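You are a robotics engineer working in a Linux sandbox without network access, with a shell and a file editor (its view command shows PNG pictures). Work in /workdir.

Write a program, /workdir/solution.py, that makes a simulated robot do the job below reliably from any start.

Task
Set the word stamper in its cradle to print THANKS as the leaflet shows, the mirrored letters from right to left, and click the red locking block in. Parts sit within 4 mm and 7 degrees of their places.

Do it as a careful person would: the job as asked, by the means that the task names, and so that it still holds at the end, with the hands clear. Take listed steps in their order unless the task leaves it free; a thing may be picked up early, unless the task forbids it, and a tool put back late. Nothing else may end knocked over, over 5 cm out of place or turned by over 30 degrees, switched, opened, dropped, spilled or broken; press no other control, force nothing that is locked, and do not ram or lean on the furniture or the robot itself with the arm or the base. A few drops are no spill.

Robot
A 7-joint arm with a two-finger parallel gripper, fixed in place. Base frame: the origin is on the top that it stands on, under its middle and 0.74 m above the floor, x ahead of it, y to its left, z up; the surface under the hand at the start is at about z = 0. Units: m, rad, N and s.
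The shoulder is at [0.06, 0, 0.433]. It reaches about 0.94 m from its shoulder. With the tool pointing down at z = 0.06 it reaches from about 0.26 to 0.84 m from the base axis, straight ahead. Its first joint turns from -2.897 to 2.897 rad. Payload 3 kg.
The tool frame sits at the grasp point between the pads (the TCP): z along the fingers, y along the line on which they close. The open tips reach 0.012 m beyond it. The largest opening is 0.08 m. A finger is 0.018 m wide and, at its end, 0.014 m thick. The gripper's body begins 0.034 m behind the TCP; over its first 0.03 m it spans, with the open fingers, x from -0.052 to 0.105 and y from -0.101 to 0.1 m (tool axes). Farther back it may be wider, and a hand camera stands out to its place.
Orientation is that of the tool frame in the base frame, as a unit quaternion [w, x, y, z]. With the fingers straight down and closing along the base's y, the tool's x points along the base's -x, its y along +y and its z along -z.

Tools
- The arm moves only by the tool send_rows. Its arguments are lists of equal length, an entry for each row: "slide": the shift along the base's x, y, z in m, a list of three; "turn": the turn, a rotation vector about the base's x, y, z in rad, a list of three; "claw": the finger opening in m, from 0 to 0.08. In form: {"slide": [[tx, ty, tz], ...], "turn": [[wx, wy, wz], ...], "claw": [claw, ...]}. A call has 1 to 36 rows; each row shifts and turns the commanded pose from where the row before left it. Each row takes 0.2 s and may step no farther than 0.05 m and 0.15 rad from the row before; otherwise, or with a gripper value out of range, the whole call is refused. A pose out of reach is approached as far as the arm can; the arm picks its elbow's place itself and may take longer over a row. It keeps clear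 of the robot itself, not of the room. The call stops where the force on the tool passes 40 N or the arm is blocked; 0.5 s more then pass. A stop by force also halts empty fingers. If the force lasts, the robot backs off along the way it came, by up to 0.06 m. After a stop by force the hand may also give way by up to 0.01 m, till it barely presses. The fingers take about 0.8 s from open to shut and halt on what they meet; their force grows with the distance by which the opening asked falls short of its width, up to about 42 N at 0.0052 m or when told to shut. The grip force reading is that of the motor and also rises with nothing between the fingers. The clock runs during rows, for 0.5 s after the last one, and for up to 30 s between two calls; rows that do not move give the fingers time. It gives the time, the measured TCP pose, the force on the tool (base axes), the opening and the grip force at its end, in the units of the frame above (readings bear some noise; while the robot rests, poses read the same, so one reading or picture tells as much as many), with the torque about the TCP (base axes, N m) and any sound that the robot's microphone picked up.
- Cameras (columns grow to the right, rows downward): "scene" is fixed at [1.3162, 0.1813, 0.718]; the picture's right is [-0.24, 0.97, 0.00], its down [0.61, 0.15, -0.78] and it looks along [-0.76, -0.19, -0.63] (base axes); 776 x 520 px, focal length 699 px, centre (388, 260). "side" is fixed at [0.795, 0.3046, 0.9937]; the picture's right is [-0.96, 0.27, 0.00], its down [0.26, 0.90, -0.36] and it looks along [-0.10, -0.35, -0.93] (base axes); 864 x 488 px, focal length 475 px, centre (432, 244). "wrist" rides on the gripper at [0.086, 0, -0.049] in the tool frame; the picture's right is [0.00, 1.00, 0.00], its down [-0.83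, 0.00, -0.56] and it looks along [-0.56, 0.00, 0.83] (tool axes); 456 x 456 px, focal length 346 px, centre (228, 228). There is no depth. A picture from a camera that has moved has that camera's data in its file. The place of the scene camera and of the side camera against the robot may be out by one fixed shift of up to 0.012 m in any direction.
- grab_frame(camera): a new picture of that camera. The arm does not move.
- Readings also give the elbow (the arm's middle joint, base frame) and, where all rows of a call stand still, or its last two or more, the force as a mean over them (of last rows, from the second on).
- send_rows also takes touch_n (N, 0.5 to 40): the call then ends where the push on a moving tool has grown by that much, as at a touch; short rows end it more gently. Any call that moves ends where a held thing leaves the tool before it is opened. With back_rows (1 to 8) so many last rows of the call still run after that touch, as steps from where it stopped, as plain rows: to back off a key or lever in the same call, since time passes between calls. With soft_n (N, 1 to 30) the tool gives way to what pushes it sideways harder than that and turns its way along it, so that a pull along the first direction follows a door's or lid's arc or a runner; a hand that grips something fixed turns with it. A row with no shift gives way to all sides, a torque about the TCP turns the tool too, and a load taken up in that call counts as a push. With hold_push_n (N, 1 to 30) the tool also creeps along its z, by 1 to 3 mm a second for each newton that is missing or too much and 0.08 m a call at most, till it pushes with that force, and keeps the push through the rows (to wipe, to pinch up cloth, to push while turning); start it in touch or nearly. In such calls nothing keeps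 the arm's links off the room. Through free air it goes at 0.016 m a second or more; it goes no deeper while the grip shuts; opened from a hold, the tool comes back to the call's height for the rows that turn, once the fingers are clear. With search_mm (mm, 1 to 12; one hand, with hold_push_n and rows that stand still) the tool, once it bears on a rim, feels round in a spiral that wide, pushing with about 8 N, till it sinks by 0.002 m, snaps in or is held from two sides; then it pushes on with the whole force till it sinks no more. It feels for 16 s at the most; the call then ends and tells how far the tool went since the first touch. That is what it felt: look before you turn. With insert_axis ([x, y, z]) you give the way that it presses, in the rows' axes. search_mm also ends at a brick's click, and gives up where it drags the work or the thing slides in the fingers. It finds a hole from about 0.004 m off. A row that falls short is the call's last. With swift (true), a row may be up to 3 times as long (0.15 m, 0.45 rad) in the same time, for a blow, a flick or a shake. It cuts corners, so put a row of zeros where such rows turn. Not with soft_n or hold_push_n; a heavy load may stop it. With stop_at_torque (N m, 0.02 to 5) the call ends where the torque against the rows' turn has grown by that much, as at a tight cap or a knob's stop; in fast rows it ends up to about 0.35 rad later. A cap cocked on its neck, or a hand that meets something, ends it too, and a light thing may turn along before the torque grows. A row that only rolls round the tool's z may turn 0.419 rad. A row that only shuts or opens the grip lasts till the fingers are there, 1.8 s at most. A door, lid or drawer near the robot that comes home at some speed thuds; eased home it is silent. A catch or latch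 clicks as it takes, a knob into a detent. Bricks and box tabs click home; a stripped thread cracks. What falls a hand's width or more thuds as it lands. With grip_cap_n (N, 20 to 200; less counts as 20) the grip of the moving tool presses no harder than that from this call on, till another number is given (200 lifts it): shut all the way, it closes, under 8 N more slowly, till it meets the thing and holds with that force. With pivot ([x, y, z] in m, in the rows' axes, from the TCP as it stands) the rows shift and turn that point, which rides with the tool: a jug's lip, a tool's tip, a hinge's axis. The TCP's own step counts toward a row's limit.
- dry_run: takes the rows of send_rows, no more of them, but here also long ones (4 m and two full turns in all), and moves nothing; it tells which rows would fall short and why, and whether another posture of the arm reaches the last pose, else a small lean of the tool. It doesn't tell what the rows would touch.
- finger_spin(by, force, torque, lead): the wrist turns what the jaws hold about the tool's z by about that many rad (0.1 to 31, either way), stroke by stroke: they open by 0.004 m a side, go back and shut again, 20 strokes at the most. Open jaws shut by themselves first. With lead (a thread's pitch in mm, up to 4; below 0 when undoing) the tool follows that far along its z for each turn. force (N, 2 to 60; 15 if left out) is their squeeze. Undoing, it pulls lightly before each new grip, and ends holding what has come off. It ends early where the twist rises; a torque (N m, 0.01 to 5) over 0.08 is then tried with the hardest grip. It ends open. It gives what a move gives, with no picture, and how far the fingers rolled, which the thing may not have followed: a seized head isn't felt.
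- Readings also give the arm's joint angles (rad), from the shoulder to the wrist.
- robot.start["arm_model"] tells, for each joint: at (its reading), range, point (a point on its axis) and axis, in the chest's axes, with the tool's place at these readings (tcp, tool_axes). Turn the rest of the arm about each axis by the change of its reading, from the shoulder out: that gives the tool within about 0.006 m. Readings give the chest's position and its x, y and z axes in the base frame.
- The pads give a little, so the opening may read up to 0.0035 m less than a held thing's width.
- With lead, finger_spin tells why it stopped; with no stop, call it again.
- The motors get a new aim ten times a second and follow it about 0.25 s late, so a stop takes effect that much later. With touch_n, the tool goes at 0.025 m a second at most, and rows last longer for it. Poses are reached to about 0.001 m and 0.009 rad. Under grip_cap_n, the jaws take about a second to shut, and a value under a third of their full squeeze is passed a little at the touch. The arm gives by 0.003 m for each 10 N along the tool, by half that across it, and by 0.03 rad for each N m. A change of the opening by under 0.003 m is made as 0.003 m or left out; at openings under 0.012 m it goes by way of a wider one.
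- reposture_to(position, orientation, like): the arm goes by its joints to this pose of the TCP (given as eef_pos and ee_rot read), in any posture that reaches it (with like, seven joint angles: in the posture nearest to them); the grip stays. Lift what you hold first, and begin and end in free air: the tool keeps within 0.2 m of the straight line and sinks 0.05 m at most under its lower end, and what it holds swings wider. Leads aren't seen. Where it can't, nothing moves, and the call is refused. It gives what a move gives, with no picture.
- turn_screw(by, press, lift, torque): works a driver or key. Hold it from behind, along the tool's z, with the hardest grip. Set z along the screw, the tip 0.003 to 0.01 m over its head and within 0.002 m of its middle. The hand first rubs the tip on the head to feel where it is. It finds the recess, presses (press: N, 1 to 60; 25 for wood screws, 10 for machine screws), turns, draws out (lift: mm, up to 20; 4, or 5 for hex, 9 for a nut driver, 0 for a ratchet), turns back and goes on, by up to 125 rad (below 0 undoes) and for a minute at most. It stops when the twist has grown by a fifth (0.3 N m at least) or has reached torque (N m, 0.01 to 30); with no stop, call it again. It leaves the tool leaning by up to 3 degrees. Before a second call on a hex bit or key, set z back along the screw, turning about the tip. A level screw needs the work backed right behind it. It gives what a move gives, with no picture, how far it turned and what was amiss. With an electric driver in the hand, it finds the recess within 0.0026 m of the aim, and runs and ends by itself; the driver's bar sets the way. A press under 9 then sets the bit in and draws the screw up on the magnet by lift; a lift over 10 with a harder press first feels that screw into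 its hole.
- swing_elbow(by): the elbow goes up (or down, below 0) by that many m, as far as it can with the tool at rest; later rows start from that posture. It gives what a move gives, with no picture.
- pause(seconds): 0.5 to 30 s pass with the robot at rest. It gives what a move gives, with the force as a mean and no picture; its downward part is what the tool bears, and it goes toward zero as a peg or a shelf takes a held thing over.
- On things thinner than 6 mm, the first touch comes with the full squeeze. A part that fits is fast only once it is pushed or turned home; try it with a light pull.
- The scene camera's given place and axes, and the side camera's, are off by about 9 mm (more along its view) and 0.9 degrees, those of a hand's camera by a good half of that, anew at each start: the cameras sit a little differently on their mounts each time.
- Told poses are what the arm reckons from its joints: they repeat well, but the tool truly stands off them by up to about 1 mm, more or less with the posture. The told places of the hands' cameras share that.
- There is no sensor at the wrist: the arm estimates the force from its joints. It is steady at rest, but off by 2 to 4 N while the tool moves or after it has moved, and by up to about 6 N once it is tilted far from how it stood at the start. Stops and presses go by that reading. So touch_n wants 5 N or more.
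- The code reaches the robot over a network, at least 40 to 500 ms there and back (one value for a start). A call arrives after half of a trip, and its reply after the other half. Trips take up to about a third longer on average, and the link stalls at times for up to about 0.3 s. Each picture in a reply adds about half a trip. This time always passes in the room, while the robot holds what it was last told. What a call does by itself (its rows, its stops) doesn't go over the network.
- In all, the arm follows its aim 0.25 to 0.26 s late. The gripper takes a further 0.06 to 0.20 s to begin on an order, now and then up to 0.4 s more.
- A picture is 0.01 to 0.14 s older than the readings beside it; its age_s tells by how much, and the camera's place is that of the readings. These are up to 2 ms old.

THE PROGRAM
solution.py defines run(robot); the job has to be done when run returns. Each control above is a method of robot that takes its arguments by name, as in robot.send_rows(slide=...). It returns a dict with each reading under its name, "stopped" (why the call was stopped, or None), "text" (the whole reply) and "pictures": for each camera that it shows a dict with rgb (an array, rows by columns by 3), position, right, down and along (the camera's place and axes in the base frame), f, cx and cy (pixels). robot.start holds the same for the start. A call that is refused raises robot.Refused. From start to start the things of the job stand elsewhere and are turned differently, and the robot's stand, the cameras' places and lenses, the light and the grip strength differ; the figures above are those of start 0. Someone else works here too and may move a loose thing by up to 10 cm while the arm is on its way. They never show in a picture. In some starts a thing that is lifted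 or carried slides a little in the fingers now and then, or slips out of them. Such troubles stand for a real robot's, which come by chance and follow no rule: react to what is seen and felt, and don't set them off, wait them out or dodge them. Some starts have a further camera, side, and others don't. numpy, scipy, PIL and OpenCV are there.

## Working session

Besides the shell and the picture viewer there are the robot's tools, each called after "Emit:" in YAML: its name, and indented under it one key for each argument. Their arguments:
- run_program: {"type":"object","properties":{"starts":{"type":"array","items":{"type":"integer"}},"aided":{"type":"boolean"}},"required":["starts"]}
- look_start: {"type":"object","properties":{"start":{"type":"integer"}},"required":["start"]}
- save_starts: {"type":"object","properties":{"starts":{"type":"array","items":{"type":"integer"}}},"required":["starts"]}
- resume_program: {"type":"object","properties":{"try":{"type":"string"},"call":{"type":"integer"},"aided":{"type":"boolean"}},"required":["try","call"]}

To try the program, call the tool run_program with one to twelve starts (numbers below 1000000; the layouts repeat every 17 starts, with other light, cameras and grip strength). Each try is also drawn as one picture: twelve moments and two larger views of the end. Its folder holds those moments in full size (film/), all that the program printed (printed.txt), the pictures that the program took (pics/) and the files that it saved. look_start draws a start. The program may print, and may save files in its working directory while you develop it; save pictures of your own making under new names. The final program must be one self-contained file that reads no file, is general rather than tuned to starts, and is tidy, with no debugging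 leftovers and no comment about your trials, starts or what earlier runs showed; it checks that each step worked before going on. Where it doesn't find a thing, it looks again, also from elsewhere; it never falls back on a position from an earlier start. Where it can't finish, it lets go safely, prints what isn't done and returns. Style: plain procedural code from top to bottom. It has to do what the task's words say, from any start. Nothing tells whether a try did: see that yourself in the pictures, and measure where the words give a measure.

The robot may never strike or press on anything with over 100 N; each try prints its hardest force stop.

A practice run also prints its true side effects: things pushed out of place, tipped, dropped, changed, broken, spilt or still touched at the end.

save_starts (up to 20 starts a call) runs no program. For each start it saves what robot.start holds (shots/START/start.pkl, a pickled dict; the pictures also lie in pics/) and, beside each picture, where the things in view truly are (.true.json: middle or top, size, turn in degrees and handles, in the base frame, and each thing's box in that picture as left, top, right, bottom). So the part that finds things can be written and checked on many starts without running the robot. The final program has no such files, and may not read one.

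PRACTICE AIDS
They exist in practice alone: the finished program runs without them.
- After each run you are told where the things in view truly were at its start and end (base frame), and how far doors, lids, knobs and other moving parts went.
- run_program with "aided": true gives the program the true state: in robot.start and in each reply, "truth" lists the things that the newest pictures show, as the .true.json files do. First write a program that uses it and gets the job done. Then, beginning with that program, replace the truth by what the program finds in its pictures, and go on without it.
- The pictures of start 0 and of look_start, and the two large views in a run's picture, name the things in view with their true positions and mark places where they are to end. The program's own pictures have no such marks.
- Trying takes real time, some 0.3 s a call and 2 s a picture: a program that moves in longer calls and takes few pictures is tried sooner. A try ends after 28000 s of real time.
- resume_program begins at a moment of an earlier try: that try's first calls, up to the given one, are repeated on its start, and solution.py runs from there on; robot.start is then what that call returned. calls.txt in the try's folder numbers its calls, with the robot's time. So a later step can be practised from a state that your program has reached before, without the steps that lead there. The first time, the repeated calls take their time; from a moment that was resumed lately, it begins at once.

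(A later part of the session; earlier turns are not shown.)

View /workdir/v/f.png

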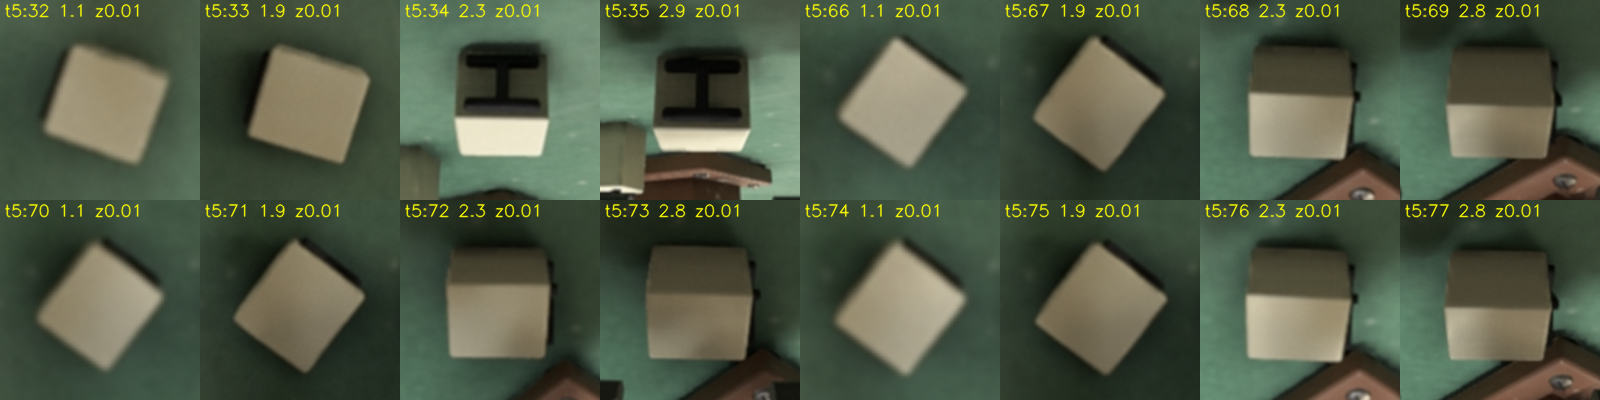

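```bash
cd /workdir; wc -l src/*.py; cat src/a_geom.py src/b_shapes.py
```

```text
   88 src/a_geom.py
  116 src/b_shapes.py
  212 src/c_vision.py
  232 src/d_find.py
  242 src/e_motion.py
  504 src/f_job.py
 1394 total
import itertools
from types import SimpleNamespace

import cv2
import numpy as np
from scipy.optimize import least_squares
from scipy.spatial.transform import Rotation

MM = 0.001
DEG = np.pi / 180
UP = np.array([0.0, 0.0, 1.0])


# ---------------------------------------------------------------- geometry

def rigid(turn=(0, 0, 0), shift=(0, 0, 0)):
    """A 4 x 4 pose from a rotation vector or matrix and a shift."""
    pose = np.eye(4)
    pose[:3, :3] = turn if np.ndim(turn) == 2 else Rotation.from_rotvec(turn).as_matrix()
    pose[:3, 3] = shift
    return pose


def shifted(x=0.0, y=0.0, z=0.0):
    return rigid(shift=(x, y, z))


def flat(x, y, yaw, z=0.0):
    return rigid((0, 0, yaw), (x, y, z))


def inv(pose):
    return rigid(pose[:3, :3].T, -pose[:3, :3].T @ pose[:3, 3])


def apply(pose, points):
    return np.asarray(points, float) @ pose[:3, :3].T + pose[:3, 3]


def rotvec(pose):
    return Rotation.from_matrix(pose[:3, :3]).as_rotvec()


def angle_between(a, b):
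    return np.linalg.norm(rotvec(inv(a) @ b))


def distance(a, b):
    return np.linalg.norm(a[:3, 3] - b[:3, 3])


def heading(pose):
    return np.arctan2(pose[1, 0], pose[0, 0])


def wrap(angle, middle=0.0):
    return (angle - middle + np.pi) % (2 * np.pi) - np.pi + middle


def box(x, y, z):
    """Low and high corner, in m, from extents in mm; one number stands for plus and minus that much."""
    return np.array([e if np.ndim(e) else (-e, e) for e in (x, y, z)], float).T * MM


def corners(part):
    return np.array(list(itertools.product(*part.T)))


def solids(pose, parts):
    """Boxes of a thing at a pose, as middles, axes and half sizes."""
    parts = np.array(parts)
    return apply(pose, parts.mean(1)), np.repeat(pose[None, :3, :3], len(parts), 0), (parts[:, 1] - parts[:, 0]) / 2


def joined(groups):
    return tuple(np.concatenate(column) for column in zip(*groups))


def gap(first, second):
    """The least clearance between two sets of boxes, by separating axes; below 0 they overlap."""
    (c1, r1, h1), (c2, r2, h2) = first, second
    i, j = np.indices((len(c1), len(c2))).reshape(2, -1)
    a, b = r1[i].transpose(0, 2, 1), r2[j].transpose(0, 2, 1)
    axes = np.concatenate([a, b, np.cross(a[:, :, None], b[:, None]).reshape(-1, 9, 3)], 1)
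    length = np.linalg.norm(axes, axis=2)
    apart = (np.abs(axes @ (c2[j] - c1[i])[:, :, None]) - np.abs(axes @ r1[i]) @ h1[i][:, :, None]
             - np.abs(axes @ r2[j]) @ h2[j][:, :, None])[:, :, 0]
    return np.where(length > 1e-3, apart / np.maximum(length, 1e-3), -1).max(1).min()


def crossings(points, eye, boxes):
    """Where the line from each point (0) to the eye (1) enters and leaves each box."""
    middle, axes, half = boxes
    start = np.einsum("nmi,mij->nmj", points[:, None] - middle, axes)
    ray = np.einsum("mi,mij->mj", eye - middle, axes) - start + 1e-12
    one, other = (0.05 * MM - half - start) / ray, (half - 0.05 * MM - start) / ray
    return np.minimum(one, other).max(2), np.maximum(one, other).min(2)


def hidden(points, eye, boxes):
    """Which points the boxes hide from the eye."""
    enter, leave = crossings(points, eye, boxes)
    return ((enter < leave) & (leave > 0) & (enter < 1)).any(1)


# ---------------------------------------------------------------- the things and the hand

def shape(parts, hollow=None, bevel=0.0, spacing=1.0):
    """A thing made of boxes, the last of them with a hollow open to the top, and points along its edges."""
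    rows = []
    for part in parts + ([] if hollow is None else [hollow]):
        for along, sides in itertools.product(range(3), itertools.product((0, 1), repeat=2)):
            across = [axis for axis in range(3) if axis != along]
            faces = np.eye(3)[across] * (2 * np.array(sides) - 1)[:, None] * (part is not hollow)
            for step in np.arange(part[0, along] + 1.5 * MM, part[1, along] - 1.4 * MM, spacing * MM):
                point = np.full(3, step)
                point[across] = part[sides, across]
                rows.append((point, np.eye(3)[along], faces))
    walls = list(parts)
    if hollow is not None:
        whole = walls.pop()
        for axis, side in ((0, 0), (0, 1), (1, 0), (1, 1), (2, 0)):
            wall = whole.copy()
            wall[1 - side, axis] = hollow[side, axis]
            if wall[1, axis] > wall[0, axis]:
                walls.append(wall)
    points, tangents, faces = map(np.array, zip(*rows))
    return SimpleNamespace(parts=parts, walls=walls, points=points, tangents=tangents, faces=faces, bevel=bevel * MM)


SLOT = box(51.5, 12, (12, 30))
TROUGH = box(69.6, 12.6, (34, 44))
CRADLE = shape([box(82, 36, (2, 12)), box(66, 24, (12, 30))], SLOT, spacing=2)
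CHANNEL = shape([box(50, 11, (0, 30)), box((-81.5, -73.5), 16.4, (30, 44)), box(73.5, 16.4, (30, 44))], TROUGH,
                bevel=0.3, spacing=1.5)
LOCK = shape([box(8, 11.8, 11.8)], bevel=1.0, spacing=0.7)
LETTER = shape([box(10.1, 12.1, 12.8)], bevel=0.8, spacing=0.7)
LEAFLET = shape([box(210, (0, 2), (0, 297))], spacing=5)
LEAFLET_LEAN = rigid((-27 * DEG, 0, 0))

WORD = "THANKS"
SAME_UPSIDE_DOWN = "HNS"
GLYPH_FACE = shifted(z=0.0143)
STROKES = {
    "T": [[-6.3, 8.3, 6.3, 8.3], [0, 8.3, 0, -8.3]],
    "H": [[-6.3, 8.3, -6.3, -8.3], [6.3, 8.3, 6.3, -8.3], [-6.3, 0, 6.3, 0]],
    "A": [[-6.3, -8.3, 0, 8.3, 6.3, -8.3], [-4, -2.3, 4, -2.3]],
    "N": [[-6.3, 8.3, -6.3, -8.3, 6.3, 8.3, 6.3, -8.3]],
    "K": [[6.3, 8.3, 6.3, -8.3], [-5.8, 8.3, 6.3, -1.8], [1.7, 2, -6.3, -8.3]],
    "S": [[-5.3, 5.7, -2.8, 7.8, 0, 8.3, 3.2, 7.6, 5.3, 5.2, 5.1, 2.6, 2.8, 0.7,
           -2.8, -0.7, -5.1, -2.6, -5.3, -5.2, -3.2, -7.6, 0, -8.3, 2.8, -7.8, 5.3, -5.7]],
    "R": [[6, -8.3, 6, 8.3, -2, 8.3, -5, 6.8, -5.8, 3.8, -4.8, 0.8, -2, -0.5, 6, -0.5], [0.5, -0.5, -6.2, -8.3]],
    "Y": [[-6.3, 8.3, 0, 0, 6.3, 8.3], [0, 0, 0, -8.3]],
    "E": [[-6, 8.3, 5.5, 8.3, 5.5, -8.3, -6, -8.3], [5.5, 0, -3.5, 0]],
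}


def glyph(strokes):
    """A letter's face at one pixel to the mm, rows along its y."""
    face = np.full((230, 190), 255, np.uint8)
    cv2.polylines(face, [np.int32(np.reshape(line, (-1, 2)) * 10 + (95, 115)) for line in strokes], False, 0, 37)
    return cv2.GaussianBlur(cv2.resize(np.float32(face), (19, 23), interpolation=cv2.INTER_AREA), (0, 0), 0.6)


GLYPHS = {name: glyph(strokes) for name, strokes in STROKES.items()}
MODELS = {"channel": CHANNEL, "lock": LOCK, **dict.fromkeys(GLYPHS, LETTER)}


def bulk(name):
    """The boxes that a loose thing fills, a letter's raised strokes included."""
    return [box(10, 12, (-12.8, 15.8))] if name in GLYPHS else MODELS[name].walls


def resting(name, pose):
    """The pose, raised or lowered till the thing's lowest corner is on the bench."""
    return shifted(z=-min(apply(pose, corners(part))[:, 2].min() for part in bulk(name))) @ pose


HALF_TURNS = [np.eye(4)] + [rigid(np.pi * axis) for axis in np.eye(3)[::-1]]
QUARTER_ROLL = rigid((np.pi / 2, 0, 0))


def alike(name):
    """The turns after which a thing looks the same; the lock's width and height differ too little to be seen."""
    if name == "lock":
        return HALF_TURNS + [turn @ QUARTER_ROLL for turn in HALF_TURNS]
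    return HALF_TURNS[:2 if name in SAME_UPSIDE_DOWN else 1]


def nearest_like(name, pose, before):
    """Of the poses that look the same as this one, the one that is turned least from before."""
    return min((pose @ same for same in alike(name)), key=lambda option: angle_between(option, before))


DOWN = rigid((0, np.pi, 0))
CAMERA = rigid((0, -0.5979, 0), (0.086, 0, -0.049)) @ flat(0, 0, np.pi / 2)
HAND = [box(30, 104, (-120, -35)), box((-55, -30), 25, (-88, -45)), box((70, 108), 18, (-90, -48)),
        box((30, 80), 8, (-100, -75)), box(50, 50, (-270, -110)), box(75, 75, (-165, -115))]


def fingers(opening):
    inner = opening / 2 / MM
    return [box(x, sorted((side * (inner + near), side * (inner + far))), z) for side in (-1, 1)
            for x, near, far, z in ((9.3, 0, 14.5, (-8, 12)), (10, 4, 21, (-16, -8)), (11, 6, 28, (-36, -16)))]
```

```bash
cd /workdir; cat src/c_vision.py
```

```text
# ---------------------------------------------------------------- pictures and fitting

def prepare(shot, opening, tint):
    """A hand camera picture with the tool's pose, and its colours measured against the green of the bench (tint)."""
    axes = Rotation.from_matrix(np.stack([shot["right"], shot["down"], shot["along"]], 1)).as_matrix()
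    rgb = shot["rgb"].astype(np.float32)
    lab = cv2.cvtColor(rgb / 255, cv2.COLOR_RGB2Lab) * np.float32([1, 1.5, 1.5])
    red, green, blue = cv2.split(np.log(cv2.GaussianBlur(rgb, (0, 0), 0.8) + 8))
    if tint is None:
        greenest = red - green < np.percentile(red - green, 40)
        tint = np.median((red - green)[greenest]), np.median((blue - green)[greenest])
    return SimpleNamespace(tool=rigid(axes, shot["position"]) @ inv(CAMERA), opening=opening, f=shot["f"],
                           centre=np.array([shot["cx"], shot["cy"]]) - 0.5, size=np.array(rgb.shape[1::-1]),
                           lab=cv2.GaussianBlur(lab, (0, 0), 0.6), grey=rgb.mean(2), tint=tint,
                           redness=red - green - tint[0], yellowness=green - blue + tint[1])


def project(pic, mount, points):
    seen = apply(inv(pic.tool @ mount), points)
    return seen[..., :2] / np.maximum(seen[..., 2:], 1e-3) * pic.f + pic.centre


def on_plane(pic, mount, pixels, height):
    eye = pic.tool @ mount
    rays = np.insert((np.asarray(pixels, float) - pic.centre) / pic.f, 2, 1, axis=-1) @ eye[:3, :3].T
    return eye[:3, 3] + rays * (height - eye[2, 3]) / np.minimum(rays[..., 2:], -1e-3)


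def sample(image, pixels, outside=0.0):
    grid = np.clip(pixels, -1e4, 1e4).astype(np.float32)
    return cv2.remap(image, grid, None, cv2.INTER_LINEAR, borderValue=(outside,) * 3)


def nearest_edges(pic, pixels, normal, span):
    """How far along the normal from each pixel the nearest strong edge lies, and how clear it is, from 0 to 1."""
    steps = np.arange(-span - 1, span + 1.01, 0.25)
    line = pixels[:, None] + steps[:, None] * normal[:, None]
    profile = sum(sample(pic.lab, np.clip(line + k * (normal[:, ::-1] * [1, -1])[:, None], 0, pic.size - 1))
                  for k in (-1.5, -0.5, 0.5, 1.5)) / 4
    strength = np.linalg.norm(profile[:, 6:] - profile[:, :-6], axis=2)
    steps = steps[3:-3]
    peak = (strength[:, 1:-1] >= strength[:, :-2]) & (strength[:, 1:-1] >= strength[:, 2:])
    merit = peak * strength[:, 1:-1] * np.exp(-0.5 * (steps[1:-1] / span) ** 2)
    best, rows = merit.argmax(1) + 1, np.arange(len(pixels))
    before, top, after = (strength[rows, best + k] for k in (-1, 0, 1))
    offset = steps[best] + 0.25 * np.clip(0.5 * (before - after) / np.minimum(before - 2 * top + after, -1e-6), -1, 1)
    return offset, np.clip((top - 2) / 6, 0, 1) * peak.any(1)


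def edge_terms(pic, mount, model, pose, span, cover=None):
    """Looks for the model's edges within span pixels of where the pose puts them.

    Gives the offsets in pixels, their weights, and their derivatives by a twist of the thing and of the camera.
    """
    in_camera = inv(pic.tool @ mount) @ pose
    eye = inv(in_camera)[:3, 3]
    sight = eye - model.points
    facing = np.einsum("nki,ni->nk", model.faces, sight) > 0
    outline = facing[:, 0] != facing[:, 1]
    corner = model.faces.sum(1)
    sideways = np.cross(sight, model.tangents)
    sideways *= np.sign((sideways * corner).sum(1))[:, None] / np.linalg.norm(sideways, axis=1)[:, None]
    points = model.points + model.bevel * (np.where(outline[:, None], sideways, corner / np.sqrt(2)) - corner)
    seen = apply(in_camera, points)
    depth = np.maximum(seen[:, 2:], 1e-3)
    pixels = seen[:, :2] / depth * pic.f + pic.centre
    blockers = [solids(inv(pose) @ pic.tool, fingers(pic.opening)), solids(np.eye(4), model.walls)]
    keep = (pixels > 3).all(1) & (pixels < pic.size - 4).all(1) & (outline | (span <= 4))
    keep[keep] = ~hidden(model.points[keep], eye, joined(blockers))
    if cover is not None:
        keep[keep] = ~hidden(apply(pose, model.points[keep]), apply(pose, eye), cover)
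    if keep.sum() < 10:
        return np.zeros(0), np.zeros(0), np.zeros((0, 6)), np.zeros((0, 6))
    points, seen, depth, pixels = points[keep], seen[keep], depth[keep], pixels[keep]
    plane = np.cross(seen, model.tangents[keep] @ in_camera[:3, :3].T)
    plane /= np.linalg.norm(plane[:, :2], axis=1)[:, None]
    offset, weight = nearest_edges(pic, pixels, plane[:, :2], span)
    pull = plane * pic.f / depth
    own = pull @ in_camera[:3, :3]
    return offset, weight, np.hstack([own, np.cross(points, own)]), -np.hstack([pull, np.cross(seen, pull)])


def robust_step(offset, weight, jacobian, span, slack, drift):
    """The step that best explains the offsets, with the sum of all steps held near zero within slack."""
    step = np.zeros(len(slack))
    for scale in (1.0, 0.5, 0.25, 0.25):
        trust = weight / (1 + ((offset - jacobian @ step) / max(0.4, span * scale)) ** 2) / (3 + span ** 2 / 2)
        normal = jacobian.T @ (trust[:, None] * jacobian) + np.diag(slack ** -2.0)
        step = np.linalg.solve(normal, jacobian.T @ (trust * offset) - drift / slack ** 2)
    return step


ON_BENCH = np.array([20 * MM, 20 * MM, 0.3 * MM, 0.001, 0.001, 0.3])


def refine(pics, mount, model, pose, spans, slack=ON_BENCH, frame=np.eye(3), cover=None):
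    """Moves the pose till the model's edges lie on the pictures' edges; slack is along the axes of frame.

    Gives the pose and the share of the edges that are found in place.
    """
    drift = np.zeros(6)
    for span in spans:
        terms = [edge_terms(pic, mount, model, pose, span, cover) for pic in pics]
        offset, weight, jacobian, _ = joined(terms)
        basis = np.kron(np.eye(2), pose[:3, :3].T @ frame)
        step = robust_step(offset, weight, jacobian @ basis, span, slack, drift)
        drift += step
        twist = basis @ step
        pose = pose @ rigid(twist[3:], twist[:3])
    misses = (offset - jacobian @ twist) / np.maximum(1, 0.35 * MM * np.linalg.norm(jacobian[:, :3], axis=1))
    return pose, np.sum(np.exp(-misses ** 2 / 2) * np.minimum(1, 2 * weight)) / max(1, len(misses))


def best_of(fits):
    return max(fits, key=lambda fit: fit[1], default=(None, 0.0))


def silhouette(pic, mount, pose, parts, grow=0.0):
    mask = np.zeros(pic.grey.shape, np.uint8)
    for part in parts:
        pixels = project(pic, mount, apply(pose, corners(part + [[-grow], [grow]])))
        cv2.fillConvexPoly(mask, cv2.convexHull(np.int32(np.clip(pixels, -2e4, 2e4) * 16)), 1, shift=4)
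    return mask > 0


def covered(pic, mount, boxes, grow):
    """The pixels in which these boxes, grown by that much, hide the bench."""
    coarse = np.indices(pic.size[::-1] // 3).transpose(1, 2, 0)[..., ::-1] * 3 + 1
    ground = on_plane(pic, mount, coarse.reshape(-1, 2), 0.0)
    mask = hidden(ground, (pic.tool @ mount)[:3, 3], (boxes[0], boxes[1], boxes[2] + grow))
    return cv2.resize(np.uint8(mask.reshape(coarse.shape[:2])), pic.size, interpolation=cv2.INTER_NEAREST) > 0


def in_view(pic, mount, points, cover):
    pixels = project(pic, mount, points)
    return (pixels > 1).all() and (pixels < pic.size - 2).all() and not hidden(points, (pic.tool @ mount)[:3, 3], cover).any()


def scale_at(pic, mount, pose):
    """Pixels to the m at a pose."""
    return pic.f / distance(pic.tool @ mount, pose)


def spans_for(pic, mount, pose, doubt):
    """Narrowing search widths in pixels for a pose that may be out by doubt."""
    widest = max(2, doubt * scale_at(pic, mount, pose))
    return [int(round(span)) for span in np.geomspace(widest, 2, 4)] + [2]


def overlap(pic, mount, model, pose, evidence, reach):
    """Slides a thing over the bench by up to reach pixels till its silhouette covers the most evidence."""
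    mask = silhouette(pic, mount, pose, model.parts)
    left, top, width, height = cv2.boundingRect(np.uint8(mask))
    if width == 0:
        return 0.0, pose
    field = np.pad(evidence, reach)[top:top + height + 2 * reach, left:left + width + 2 * reach]
    score = cv2.matchTemplate(field, np.float32(mask[top:top + height, left:left + width]), cv2.TM_CCORR)
    _, best, _, place = cv2.minMaxLoc(score)
    middle = apply(pose, model.parts[-1].mean(0))
    moved = on_plane(pic, mount, project(pic, mount, middle) + place - reach, middle[2])
    return best, shifted(*(moved - middle)) @ pose


def blobs(mask, least, most=np.inf):
    """The connected patches of a mask whose size lies between these numbers of pixels, largest first."""
    count, labels, stats, _ = cv2.connectedComponentsWithStats(np.uint8(mask), connectivity=4)
    sizes = stats[:, cv2.CC_STAT_AREA]
    return [labels == k for k in np.argsort(-sizes) if k and least <= sizes[k] <= most]


def pixels_of(mask):
    return np.argwhere(mask)[:, ::-1].astype(float)


def footprint(pic, mount, mask, height):
    """Pose, length and width of the least rectangle round a patch that lies at this height."""
    ground = on_plane(pic, mount, cv2.convexHull(np.int32(pixels_of(mask)))[:, 0], height)
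    (x, y), (a, b), turn = cv2.minAreaRect(np.float32(ground[:, :2]))
    return flat(x, y, (turn + 90 * (b > a)) * DEG), max(a, b), min(a, b)


def things_mask(pic):
    return cv2.morphologyEx(np.uint8(pic.redness > 0.2), cv2.MORPH_OPEN, np.ones((3, 3), np.uint8)) > 0


def evidence_for(pic, mask):
    return np.float32(mask) - np.float32(pic.redness < 0.2)


def likeness(pic, mount, name, pose):
    """The edges that a picture shows on a held thing, laid on its body, as a model to follow it by."""
    body = [box(10.1, 12.1, (-12.8, 14.3))] if name in GLYPHS else MODELS[name].walls
    mask = silhouette(pic, mount, pose, body, 1 * MM) & ~silhouette(pic, mount, pic.tool, fingers(pic.opening), 0.7 * MM)
    slopes = np.stack([cv2.Sobel(cv2.GaussianBlur(pic.lab, (0, 0), 1), -1, *order) for order in ((1, 0), (0, 1))], 3)
    steepest = np.linalg.norm(slopes, axis=3).argmax(2)
    slope = np.take_along_axis(slopes, steepest[..., None, None], 2)[:, :, 0]
    mask &= cv2.Canny(*cv2.split(np.int16(slope * 10)), 70, 110, L2gradient=True) > 0
    pixels, normal = pixels_of(mask), slope[mask] / np.linalg.norm(slope[mask], axis=1)[:, None]
    if len(pixels) < 50:
        return MODELS[name]
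    offset, weight = nearest_edges(pic, pixels, normal, 2)
    eye = inv(pose) @ pic.tool @ mount
    ends = apply(eye, np.insert((pixels + offset[:, None] * normal - pic.centre) / pic.f, 2, 1, axis=1))
    enter, leave = crossings(ends, eye[:3, 3], solids(np.eye(4), body))
    depth = np.where(leave - enter > -2.5 * MM, 1 - leave, np.inf).min(1)
    keep = (weight > 0.4) & (np.abs(offset) < 1) & (depth < 1)
    sight = (ends - eye[:3, 3])[keep]
    return SimpleNamespace(points=eye[:3, 3] + sight * (depth[keep, None] - 0.1 * MM), faces=np.stack([-sight, sight], 1),
                           tangents=np.cross(np.insert(normal[keep], 2, 0, axis=1), UP) @ eye[:3, :3].T,
                           walls=MODELS[name].walls, bevel=0.0)
```

```bash
cd /workdir; cat src/d_find.py
```

```text
# ---------------------------------------------------------------- finding the things

LOOSE = np.array([15 * MM] * 3 + [0.03, 0.03, 0.1])


def find_cradle(pic, mount):
    brown = (pic.redness > 0.34) & (pic.yellowness < 0.35)
    for patch in blobs(cv2.morphologyEx(np.uint8(brown), cv2.MORPH_CLOSE, np.ones((5, 5), np.uint8)), 600):
        guess, length, width = footprint(pic, mount, patch, 0.012)
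        if 0.14 < length < 0.2 and 0.06 < width < 0.1:
            pose, found = refine([pic], mount, CRADLE, guess, (6, 4, 3, 2, 2), LOOSE)
            if found > 0.55:
                return flat(*pose[:2, 3], heading(pose))
    return None


def sight_cradle(pic, mount, pose, rough):
    """The cradle's pose in the camera's frame, or None; rough, where the camera's place is hardly known yet."""
    if rough:
        _, pose = overlap(pic, mount, CRADLE, pose, evidence_for(pic, pic.redness > 0.34), 50)
    pose, found = refine([pic], mount, CRADLE, pose, (12, 8, 6) * rough + (4, 3, 2, 2), LOOSE)
    return inv(pic.tool @ mount) @ pose if found > 0.58 else None


def calibrate(sightings, cradle):
    """The camera's place on the hand and the cradle's pose that best explain all (tool, cradle in camera) pairs.

    Also gives the misfit in m.
    """
    marks = corners(box(70, 28, (12, 30)))
    slack = np.array([8 * MM] * 3 + [0.012] * 3 + [20 * MM, 20 * MM, 1 * MM, 0.004, 0.004, 0.1])

    def unpack(x):
        return CAMERA @ rigid(x[3:6], x[:3]), cradle @ rigid(x[9:], x[6:9])

    def misfit(x):
        mount, pose = unpack(x)
        errors = []
        for tool, seen in sightings:
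            told, shown = apply(inv(tool @ mount) @ pose, marks), apply(seen, marks)
            errors.append((told[:, :2] / told[:, 2:] - shown[:, :2] / shown[:, 2:]).ravel() / 0.004)
        return np.concatenate(errors + [x / slack])

    fit = least_squares(misfit, np.zeros(12), x_scale=slack, loss="soft_l1")
    return *unpack(fit.x), np.sqrt(np.mean(fit.fun[:-12] ** 2)) * 0.004 * 0.2


def find_leaflet(pic, mount, cradle):
    """The leaflet's face, from the straight lower edge that it turns to the cradle."""
    bench = pic.redness < 0.2
    paper = things_mask(pic) & ~covered(pic, mount, solids(pic.tool, fingers(pic.opening)), 9 * MM)
    paper = sum(patch for patch in blobs(paper, 1500)
                if np.percentile(pic.grey[patch], 80) > 1.4 * np.median(pic.grey[bench]))
    rim = (paper > 0) & (cv2.dilate(np.uint8(bench), np.ones((3, 3), np.uint8)) > 0)
    ground = on_plane(pic, mount, pixels_of(rim), 0.0)
    most, guesses = 50, []
    for yaw in np.arange(0, 360, 0.5) * DEG:
        frame = flat(*cradle[:2, 3], yaw)
        local = apply(inv(frame), ground)
        counts, edges = np.histogram(local[:, 1], np.arange(0.1, 0.5, 2 * MM))
        line = edges[np.argmax(counts[1:] + counts[:-1]) + 1]
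        along = np.sort(local[np.abs(local[:, 1] - line) < 2.5 * MM, 0])
        if len(along) > most and along[0] < 0.15 and along[-1] > -0.15:
            most = len(along)
            guesses = [frame @ shifted(x, line) @ LEAFLET_LEAN for x in (along[0] + 0.21, along[-1] - 0.21)]
    pose, found = best_of(fit_leaflet([pic], mount, guess) for guess in guesses)
    return pose if found > 0.55 else None


def fit_leaflet(pics, mount, pose):
    slack = np.array([20 * MM, 20 * MM, 1 * MM, 0.002, 0.002, 0.05])
    return refine(pics, mount, LEAFLET, pose, (10, 6, 4, 3, 2), slack)


def read_face(pic, mount, face, reach, names):
    """The best match of these glyphs within reach mm of a block's face: score, name and the block's pose."""
    y, x = np.mgrid[-11 - reach:12 + reach, -9 - reach:10 + reach] * MM
    patch = sample(pic.grey, project(pic, mount, apply(face, np.dstack([x, y, 0 * x]))))
    best = -1.0, None, None
    for name in names:
        _, score, _, place = cv2.minMaxLoc(cv2.matchTemplate(patch, GLYPHS[name], cv2.TM_CCOEFF_NORMED))
        if score > best[0]:
            best = score, name, face @ shifted(*(np.array(place) - reach) * MM) @ inv(GLYPH_FACE)
    return best


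def find_letter(pic, mount, patch, cover):
    """Name and pose of a letter that stands face up in a patch of the picture."""
    height = LETTER.parts[0][1, 2] + GLYPH_FACE[2, 3]
    ground = on_plane(pic, mount, pixels_of(patch), height)
    middle = ground.mean(0)
    reach = int(np.clip(np.linalg.norm(ground - middle, axis=1).max() / MM - 8, 6, 40))
    reads = [read_face(pic, mount, flat(*middle[:2], yaw, height), reach, GLYPHS) for yaw in np.arange(36) * 10 * DEG]
    score, name, pose = max(reads, key=lambda read: read[0])
    if score < 0.6 or not in_view(pic, mount, apply(pose @ GLYPH_FACE, corners(box(9, 11, 0))), cover):
        return None, None
    if scale_at(pic, mount, pose) * MM < 1.1:
        return (name, pose) if score > 0.72 else (None, None)
    pose, found = refine([pic], mount, LETTER, pose, spans_for(pic, mount, pose, 1.5 * MM), cover=cover)
    score, again, _ = read_face(pic, mount, pose @ GLYPH_FACE, 2, GLYPHS)
    return (name, pose) if found > 0.5 and score > 0.68 and again == name else (None, None)


def block_fits(pic, mount, name, patch, cover):
    """The poses in which a block may rest in a patch of the picture, each with how well its edges fit."""
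    model, evidence, fits = MODELS[name], evidence_for(pic, patch), []
    for turn in ((0, np.pi / 2, 0), (np.pi / 2, 0, 0), (np.pi, 0, 0)):
        rest = resting(name, rigid(turn))
        x, y, height = on_plane(pic, mount, pixels_of(patch).mean(0), rest[2, 3])
        reach = int(0.008 * scale_at(pic, mount, shifted(x, y, height))) + 1
        _, pose = max((overlap(pic, mount, model, flat(x, y, yaw * DEG) @ rest, evidence, reach)
                       for yaw in range(0, 180, 10)), key=lambda fit: fit[0])
        for guess in (pose, pose @ rigid(rest[2, :3] * np.pi / 2)):
            fits.append(refine([pic], mount, model, guess, spans_for(pic, mount, guess, 2 * MM), cover=cover))
    return fits


def ink_match(pic, mount, name, pose, ink):
    """How well the black strokes of a letter at this pose agree with the ink pixels, from 0 to 1."""
    rows, columns = np.nonzero(GLYPHS[name] < 110)
    points = apply(pose, [np.c_[columns - 9, rows - 11, 0 * rows + z] * MM for z in (13.3, 14.3, 15.3)]).reshape(-1, 3)
    points = points[~hidden(points, (pic.tool @ mount)[:3, 3], solids(pose, LETTER.parts))]
    size, strokes = scale_at(pic, mount, pose) * MM, np.zeros(ink.shape, np.uint8)
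    for pixel in project(pic, mount, points):
        cv2.circle(strokes, np.int32(pixel * 16), int(0.6 * size * 16), 1, -1, shift=4)
    return (np.sum(ink & (strokes > 0)) + 15 * size ** 2) / (np.sum(ink | (strokes > 0)) + 15 * size ** 2)


def find_fallen(pic, mount, name, patch, cover):
    """The pose of a letter that lies on a side or on its head in a patch of the picture, or None."""
    ink = patch & (pic.grey < 0.3 * np.percentile(pic.grey[patch], 80))
    fits = [(pose @ turn, found) for pose, found in block_fits(pic, mount, name, patch & ~ink, cover)
            for turn in HALF_TURNS if found > 0.5 and (pose @ turn)[2, 2] < 0.5]
    pose, score = best_of((pose, found + ink_match(pic, mount, name, pose, ink)) for pose, found in fits)
    dbg('fallen', name, round(score, 2), pose is not None and (v6(pose), pose[:3, 2]))
    return pose if score > 1.05 else None


def find_channel(pic, mount, brass, cover):
    """The pose of the channel, standing on its handle, from the patch of brass that it shows."""
    guess, length, _ = footprint(pic, mount, brass, 0.04)
    if not 0.09 < length < 0.2:
        return None
    evidence = evidence_for(pic, things_mask(pic))
    evidence[covered(pic, mount, cover, 3 * MM)] = 0
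    reach = int((0.012 + max(0, 0.147 - length) / 2) * scale_at(pic, mount, guess))
    fits = []
    for end in (0, 180):
        _, pose = max((overlap(pic, mount, CHANNEL, guess @ flat(0, 0, (end + yaw) * DEG), evidence, reach)
                       for yaw in range(-12, 13, 3)), key=lambda fit: fit[0])
        spans = spans_for(pic, mount, pose, 2.5 * MM)
        fits += [refine([pic], mount, CHANNEL, pose @ shifted(x * MM), spans, cover=cover) for x in (-4, 0, 4)]
    pose, found = best_of(fit for fit in fits if shows_red_end(pic, mount, fit[0]))
    return pose if found > 0.45 else None


def shows_red_end(pic, mount, channel):
    end = [[(x * MM, y * MM, 0.044) for x in (-80, -78, -76) for y in range(-12, 13, 3)]]
    return np.mean(sample(pic.redness, project(pic, mount, apply(channel, end))) > 0.85) > 0.3


def standing(cell, without=()):
    """The boxes of the leaflet and of all things whose place is known, but for these."""
    groups = [solids(cell.cradle, CRADLE.walls), solids(cell.leaflet, [box(215, (-6, 170), (-60, 302))])]
    groups += [solids(pose, bulk(name)) for name, pose in cell.poses.items() if name not in without]
    return joined(groups)


def take_stock(cell, pic, sought=None):
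    """Notes where the picture shows loose things on the bench; the letter that is sought may also have fallen over.

    Gives their names, and the places of patches of a block's size in which none was recognised.
    """
    mount = cell.mount
    cover = [standing(cell, cell.poses.keys() - cell.seated), solids(pic.tool, fingers(pic.opening))]
    if cell.held:
        cover.append(solids(pic.tool @ cell.in_hand, bulk(cell.held)))
    cover = joined(cover)
    free = things_mask(pic) & ~covered(pic, mount, cover, 3 * MM)
    wanted = set(GLYPHS).union(["channel", "lock"]) - cell.seated - {cell.held}
    seen, strays = {}, []
    if "channel" in wanted:
        brass = cv2.morphologyEx(np.uint8(free & (pic.yellowness > 0.4)), cv2.MORPH_CLOSE, np.ones((5, 5), np.uint8))
        for patch in blobs(brass, 300)[:2]:
            pose = find_channel(pic, mount, patch, cover)
            if pose is not None:
                seen["channel"] = pose
                free &= ~silhouette(pic, mount, pose, CHANNEL.parts, 3 * MM)
                break
        free &= cv2.dilate(brass, np.ones((9, 9), np.uint8)) == 0
    red = free & (pic.redness > 0.8)
    for patch in block_patches(pic, mount, red, 1500) if "lock" in wanted else ():
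        pose, found = best_of(block_fits(pic, mount, "lock", patch, cover))
        if found > 0.6 and in_view(pic, mount, apply(pose, corners(box(10, 14, 14))).clip(min=(-2, -2, 0)), cover):
            seen["lock"] = nearest_like("lock", pose, cell.poses.get("lock", pose))
        else:
            strays.append(patch)
    queue = block_patches(pic, mount, free & (cv2.dilate(np.uint8(red), np.ones((7, 7), np.uint8)) == 0), 6000)
    unread = []
    while queue:
        patch = queue.pop()
        name, pose = find_letter(pic, mount, patch, cover)
        if name in wanted and name not in seen:
            seen[name] = pose
            queue += block_patches(pic, mount, patch & ~silhouette(pic, mount, pose, bulk(name), 2 * MM), 6000)
        else:
            unread.append(patch)
    cell.poses.update(seen)
    others = [pose[:3, 3] for name, pose in cell.poses.items() if name != sought]
    places = []
    for patch in strays + unread:
        place = on_plane(pic, mount, pixels_of(patch).mean(0), 0.013)
        if all(np.linalg.norm(place - other) > 0.018 for other in others):
            places.append(place)
            if sought in GLYPHS and sought not in seen and scale_at(pic, mount, shifted(*place)) * MM > 1.5:
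                pose = find_fallen(pic, mount, sought, patch, cover)
                if pose is not None:
                    seen[sought] = cell.poses[sought] = pose
    return set(seen), places


def block_patches(pic, mount, mask, most):
    """The patches within the arm's range that are as large as a block, and up to most square mm."""
    patches = []
    for patch in blobs(mask, 50):
        middle = shifted(*on_plane(pic, mount, pixels_of(patch).mean(0), 0.013))
        area = patch.sum() / (scale_at(pic, mount, middle) * MM) ** 2
        if 250 < area < most and np.hypot(*middle[:2, 3]) < 1.0 and distance(pic.tool @ mount, middle) < 0.75:
            patches.append(patch)
    return patches
```

```bash
cd /workdir; cat src/e_motion.py
```

```text
# ---------------------------------------------------------------- moving the arm

SHOULDER = np.array([0.06, 0.0, 0.433])
UPPER_ARM, FOREARM = complex(0.316, 0.0825), complex(0.384, -0.0825)
WRIST_BEHIND, WRIST_ASIDE = 0.2068, 0.088
JOINT_LOW = np.array([-2.86, -1.72, -2.86, 0.10, -2.86, -0.57, -3.64])
JOINT_HIGH = np.array([2.86, 1.72, 2.86, 3.03, 2.86, 3.12, 2.07])
WRIST_MIDDLE = 45 * DEG


class Trouble(Exception):
    """The job can't be taken further."""


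class Lost(Exception):
    """The thing in work has left the hand, or isn't where it was."""


def note(cell, reply):
    cell.reply = reply
    cell.sounds += [line for line in reply["text"].splitlines() if line.startswith("heard")]
    dbg('sound', cell.sounds[-1]) if 'heard' in reply["text"] else 0
    cell.tool = rigid(Rotation.from_quat(np.roll(reply["ee_rot"], -1)).as_matrix(), reply["eef_pos"])
    if cell.held and (reply["opening"] < 8 * MM or "left the tool" in (reply["stopped"] or "")):
        dbg('DROP', cell.held, v6(cell.tool), reply["time"], reply["opening"], (reply["stopped"] or "")[:60])
        cell.poses[cell.held] = resting(cell.held, cell.tool @ cell.in_hand)
        cell.held, cell.aim, cell.lock_tried = None, cell.tool, False
        raise Lost


def polar(pose):
    """A tool pose as bearing, radius and height about the first joint, two angles of lean, and the wrist's turn."""
    x, y = pose[:2, 3] - SHOULDER[:2]
    bearing = np.arctan2(y, x)
    local = flat(0, 0, -bearing) @ pose @ inv(DOWN)
    axis = np.cross(UP, local[:3, 2])
    lean = axis / max(np.linalg.norm(axis), 1e-9) * np.arctan2(np.linalg.norm(axis), local[2, 2])
    return np.array([bearing, np.hypot(x, y), pose[2, 3], *lean[:2], wrap(heading(rigid(-lean) @ local), WRIST_MIDDLE)])


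def from_polar(bearing, radius, height, lean_x=0.0, lean_y=0.0, turn=0.0):
    return flat(*SHOULDER[:2], bearing) @ rigid((lean_x, lean_y, 0), (radius, 0, height)) @ flat(0, 0, turn) @ DOWN


def posture(tool):
    """The arm's plain posture, elbow up, at a tool pose: joint angles, elbow, wrist and reach to spare; or None."""
    roll = np.linspace(JOINT_LOW[6], JOINT_HIGH[6], 400)
    aside = np.stack([-np.cos(roll), np.sin(roll), 0 * roll], 1) @ tool[:3, :3].T
    wrist = apply(tool, (0, 0, -WRIST_BEHIND)) - WRIST_ASIDE * aside - SHOULDER
    bearing = np.arctan2(wrist[:, 1], wrist[:, 0])
    outward = np.stack([np.cos(bearing), np.sin(bearing), 0 * roll], 1)
    target = wrist[:, 2] + 1j * np.hypot(wrist[:, 0], wrist[:, 1])
    upper, fore, span = abs(UPPER_ARM), abs(FOREARM), np.abs(target)
    bend = np.arccos(np.clip((upper ** 2 + span ** 2 - fore ** 2) / (2 * upper * span), -1, 1))
    elbow = upper * np.exp(1j * (np.angle(target) - bend))
    shoulder_pitch, fore_pitch = np.angle(elbow / UPPER_ARM), np.angle((target - elbow) / FOREARM) % (2 * np.pi)
    along = np.cos(fore_pitch)[:, None] * UP + np.sin(fore_pitch)[:, None] * outward
    hinge, level = np.cross(aside, tool[:3, 2]), np.cross(UP, outward)
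    joints = np.stack([bearing, shoulder_pitch, 0 * roll, fore_pitch - shoulder_pitch,
                       np.arctan2((np.cross(level, hinge) * along).sum(1), (level * hinge).sum(1)),
                       np.arctan2((along * aside).sum(1), along @ tool[:3, 2]), roll], 1)
    skew, spare = (along * hinge).sum(1), upper + fore - span
    fits = ((skew * np.roll(skew, 1) <= 0) & (spare > 2 * MM) & (np.abs(joints[:, 4]) < 1.9)
            & (joints > JOINT_LOW + 0.09).all(1) & (joints < JOINT_HIGH - 0.09).all(1))
    if not fits.any():
        return None
    k = np.argmin(np.where(fits, np.abs(joints[:, 4]), np.inf))
    return SimpleNamespace(joints=joints[k], elbow=SHOULDER + elbow[k].real * UP + elbow[k].imag * outward[k],
                           wrist=SHOULDER + wrist[k], spare=spare[k])


def in_reach(tool):
    return posture(tool) is not None


def raised(pose, height):
    return shifted(z=height) @ pose


def backed(tool, way):
    return tool @ shifted(z=-way)


def arm_solids(arm):
    """Boxes round the forearm and the wrist, with room for the elbow to swing."""
    along = (arm.elbow - arm.wrist) / np.linalg.norm(arm.elbow - arm.wrist)
    side = np.cross(UP, arm.wrist - SHOULDER)
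    side /= np.linalg.norm(side)
    return solids(rigid(np.stack([np.cross(side, along), side, along], 1), arm.wrist), [box(70, 100, (-60, 390))])


def clearance(tool, opening, others, load=None):
    """The least room round the arm, the hand and what it carries; below 0 also where the pose is out of reach."""
    arm = posture(tool)
    if arm is None:
        return -1.0
    middles, axes, half = boxes = joined([solids(tool, HAND + fingers(opening)), arm_solids(arm)])
    over_bench = (middles[:, 2] - (np.abs(axes[:, 2]) * half).sum(1)).min()
    if load is not None:
        boxes = joined([boxes, solids(tool @ load[0], load[1])])
    return min(gap(boxes, others), over_bench + 3 * MM)


def load_of(cell):
    return (cell.in_hand, bulk(cell.held)) if cell.held else None


def straight(start, goal, step=0.02, turn=0.08):
    count = int(np.ceil(max(distance(start, goal) / step, angle_between(start, goal) / turn, 1)))
    twist, shift = rotvec(goal @ inv(start)), goal[:3, 3] - start[:3, 3]
    return [rigid(rigid(twist * t)[:3, :3] @ start[:3, :3], start[:3, 3] + shift * t)
            for t in np.linspace(0, 1, count + 1)[1:]]


def route(start, goal, height, radius=0.5):
    """Poses up to a height, round the first joint and down; the wrist turns no nearer the robot than radius."""
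    a, b = polar(start), polar(goal)
    stops = np.array([a, a, a, b, b, b])
    stops[1:5, 2] = np.maximum(stops[1:5, 2], height)
    if np.linalg.norm((a - b)[3:]) > 0.3:
        stops[2:4, 1] = np.maximum(stops[2:4, 1], radius)
    poses = []
    for p, q in zip(stops, stops[1:]):
        rows = max(distance(from_polar(*p), from_polar(*q)) / 0.028, np.linalg.norm((p - q)[[0, 3, 4, 5]]) / 0.09)
        poses += [from_polar(*(p + (q - p) * t)) for t in np.linspace(0, 1, int(np.ceil(rows - 1e-6)) + 1)[1:]]
    return poses or [goal]


def rows_for(poses, claw):
    return dict(slide=[(b[:3, 3] - a[:3, 3]).tolist() for a, b in zip(poses, poses[1:])],
                turn=[rotvec(b @ inv(a)).tolist() for a, b in zip(poses, poses[1:])], claw=[claw] * (len(poses) - 1))


def arm_can(cell, poses):
    """Whether the arm, from its present posture, can go through these poses."""
    few = [poses[k] for k in np.unique(np.linspace(0, len(poses) - 1, 36).round().astype(int))]
    try:
        answer = cell.robot.dry_run(**rows_for([cell.aim] + few, cell.claw))
    except cell.robot.Refused:
        return False
    dbg('dry', answer["text"][:200]) if "fall short" in answer["text"] else 0
    return "fall short" not in answer["text"]


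def follow(cell, poses, **options):
    """Sends the tool through these poses, one to a row. Gives False where it was stopped or fell short.

    Rows add to the arm's own aim, which it doesn't tell; cell.aim is kept near it by the poses at which it rests.
    """
    poses = [cell.aim] + poses
    for first in range(0, len(poses) - 1, 36):
        part = poses[first:first + 37]
        note(cell, cell.robot.send_rows(**rows_for(part, cell.claw), **options))
        cell.aim = part[-1]
        astray = distance(cell.tool, cell.aim) > 8 * MM or angle_between(cell.tool, cell.aim) > 0.06
        if cell.reply["stopped"] or astray and not options:
            dbg('short', (cell.reply["stopped"] or '')[:70], v6(inv(cell.aim) @ cell.tool), cell.reply["wrist_force"], cell.reply["joint angles"])
            cell.aim = cell.tool
            return False
    if len(poses) > 2 and poses[-1] is poses[-2] and not options:
        share = 0.5 if distance(cell.tool, cell.aim) < 1.5 * MM else 0.9
        cell.aim = cell.aim @ rigid(rotvec(inv(cell.aim) @ cell.tool) / 2, (inv(cell.aim) @ cell.tool)[:3, 3] * share)
    return True


def move(cell, goal, step=0.015, **options):
    return follow(cell, straight(cell.aim, goal, step)[:-1] + [goal] * (1 if options else 2), **options)


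def line_up(cell, goal, within):
    """Moves till the measured pose is within so many mm of the goal, along the tool's axes."""
    for _ in range(5):
        move(cell, goal, 0.008)
        dbg('   line', v6(inv(goal) @ cell.tool))
        if (np.abs((inv(goal) @ cell.tool)[:3, 3]) < np.array(within) * MM).all():
            break


def set_claw(cell, opening):
    if opening != cell.claw:
        cell.claw = opening
        follow(cell, [cell.aim])


def clear_route(cell, goal, least_height=0.0):
    """The lowest route to the goal on which the hand and its load touch nothing."""
    others, load, opening = standing(cell, [cell.held]), load_of(cell), max(cell.claw, cell.reply["opening"])
    room = [min(10 * MM, clearance(pose, opening, others, load)) - 1 * MM for pose in (cell.aim, goal)]
    for height in (0.09, 0.115, 0.15, 0.22, 0.3, 0.4):
        poses = route(cell.aim, goal, max(height, least_height))
        if all(clearance(pose, opening, others, load) > (min(room) if distance(pose, cell.aim) < 0.06 else room[1])
               for pose in poses):
            return poses
    return None


def untwist(cell, goal):
    """High over the cradle, brings the arm into its plain posture, with the wrist turned as the goal needs it."""
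    bearing, radius, height, *rest = polar(cell.aim)
    for stop in (from_polar(bearing, radius, max(height, 0.16), *rest), from_polar(polar(cell.cradle)[0], 0.58, 0.25, *rest)):
        poses = clear_route(cell, stop)
        if poses and arm_can(cell, poses):
            follow(cell, poses)
    home = from_polar(polar(cell.cradle)[0], 0.58, 0.3, turn=np.clip(polar(goal)[5], -1.7, 3.3))
    dbg('untwist', cell.reply["joint angles"])
    try:
        note(cell, cell.robot.reposture_to(position=home[:3, 3].tolist(), like=posture(home).joints.tolist(),
                                           orientation=np.roll(Rotation.from_matrix(home[:3, :3]).as_quat(), 1).tolist()))
        cell.aim = cell.tool
    except cell.robot.Refused:
        pass


def raise_elbow(cell):
    if abs(cell.reply["joint angles"][2]) > 0.35:
        dbg('elbow', cell.reply["joint angles"], cell.reply["time"])
        try:
            note(cell, cell.robot.swing_elbow(by=0.2))
        except cell.robot.Refused:
            pass
        dbg('   ->', cell.reply["joint angles"], cell.reply["time"], v6(inv(cell.aim) @ cell.tool), cell.reply["stopped"])


def travel(cell, goal):
    """Takes the hand to a pose over all that stands on the bench. Gives False where it finds no way."""
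    for attempt in range(3):
        if clearance(goal, max(cell.claw, cell.reply["opening"]), standing(cell, [cell.held]), load_of(cell)) < 0:
            return False
        poses = clear_route(cell, goal)
        if attempt or abs(cell.reply["joint angles"][4]) > 2.1 or poses is None:
            untwist(cell, goal)
            poses = clear_route(cell, goal)
        if poses and arm_can(cell, poses):
            eased = straight(([cell.aim] + poses)[-2], goal, 0.012, 0.04)[:-1]
            if follow(cell, poses[:-1] + eased + [goal] * 2):
                raise_elbow(cell)
                return True
        elif attempt:
            return False
    return False
```

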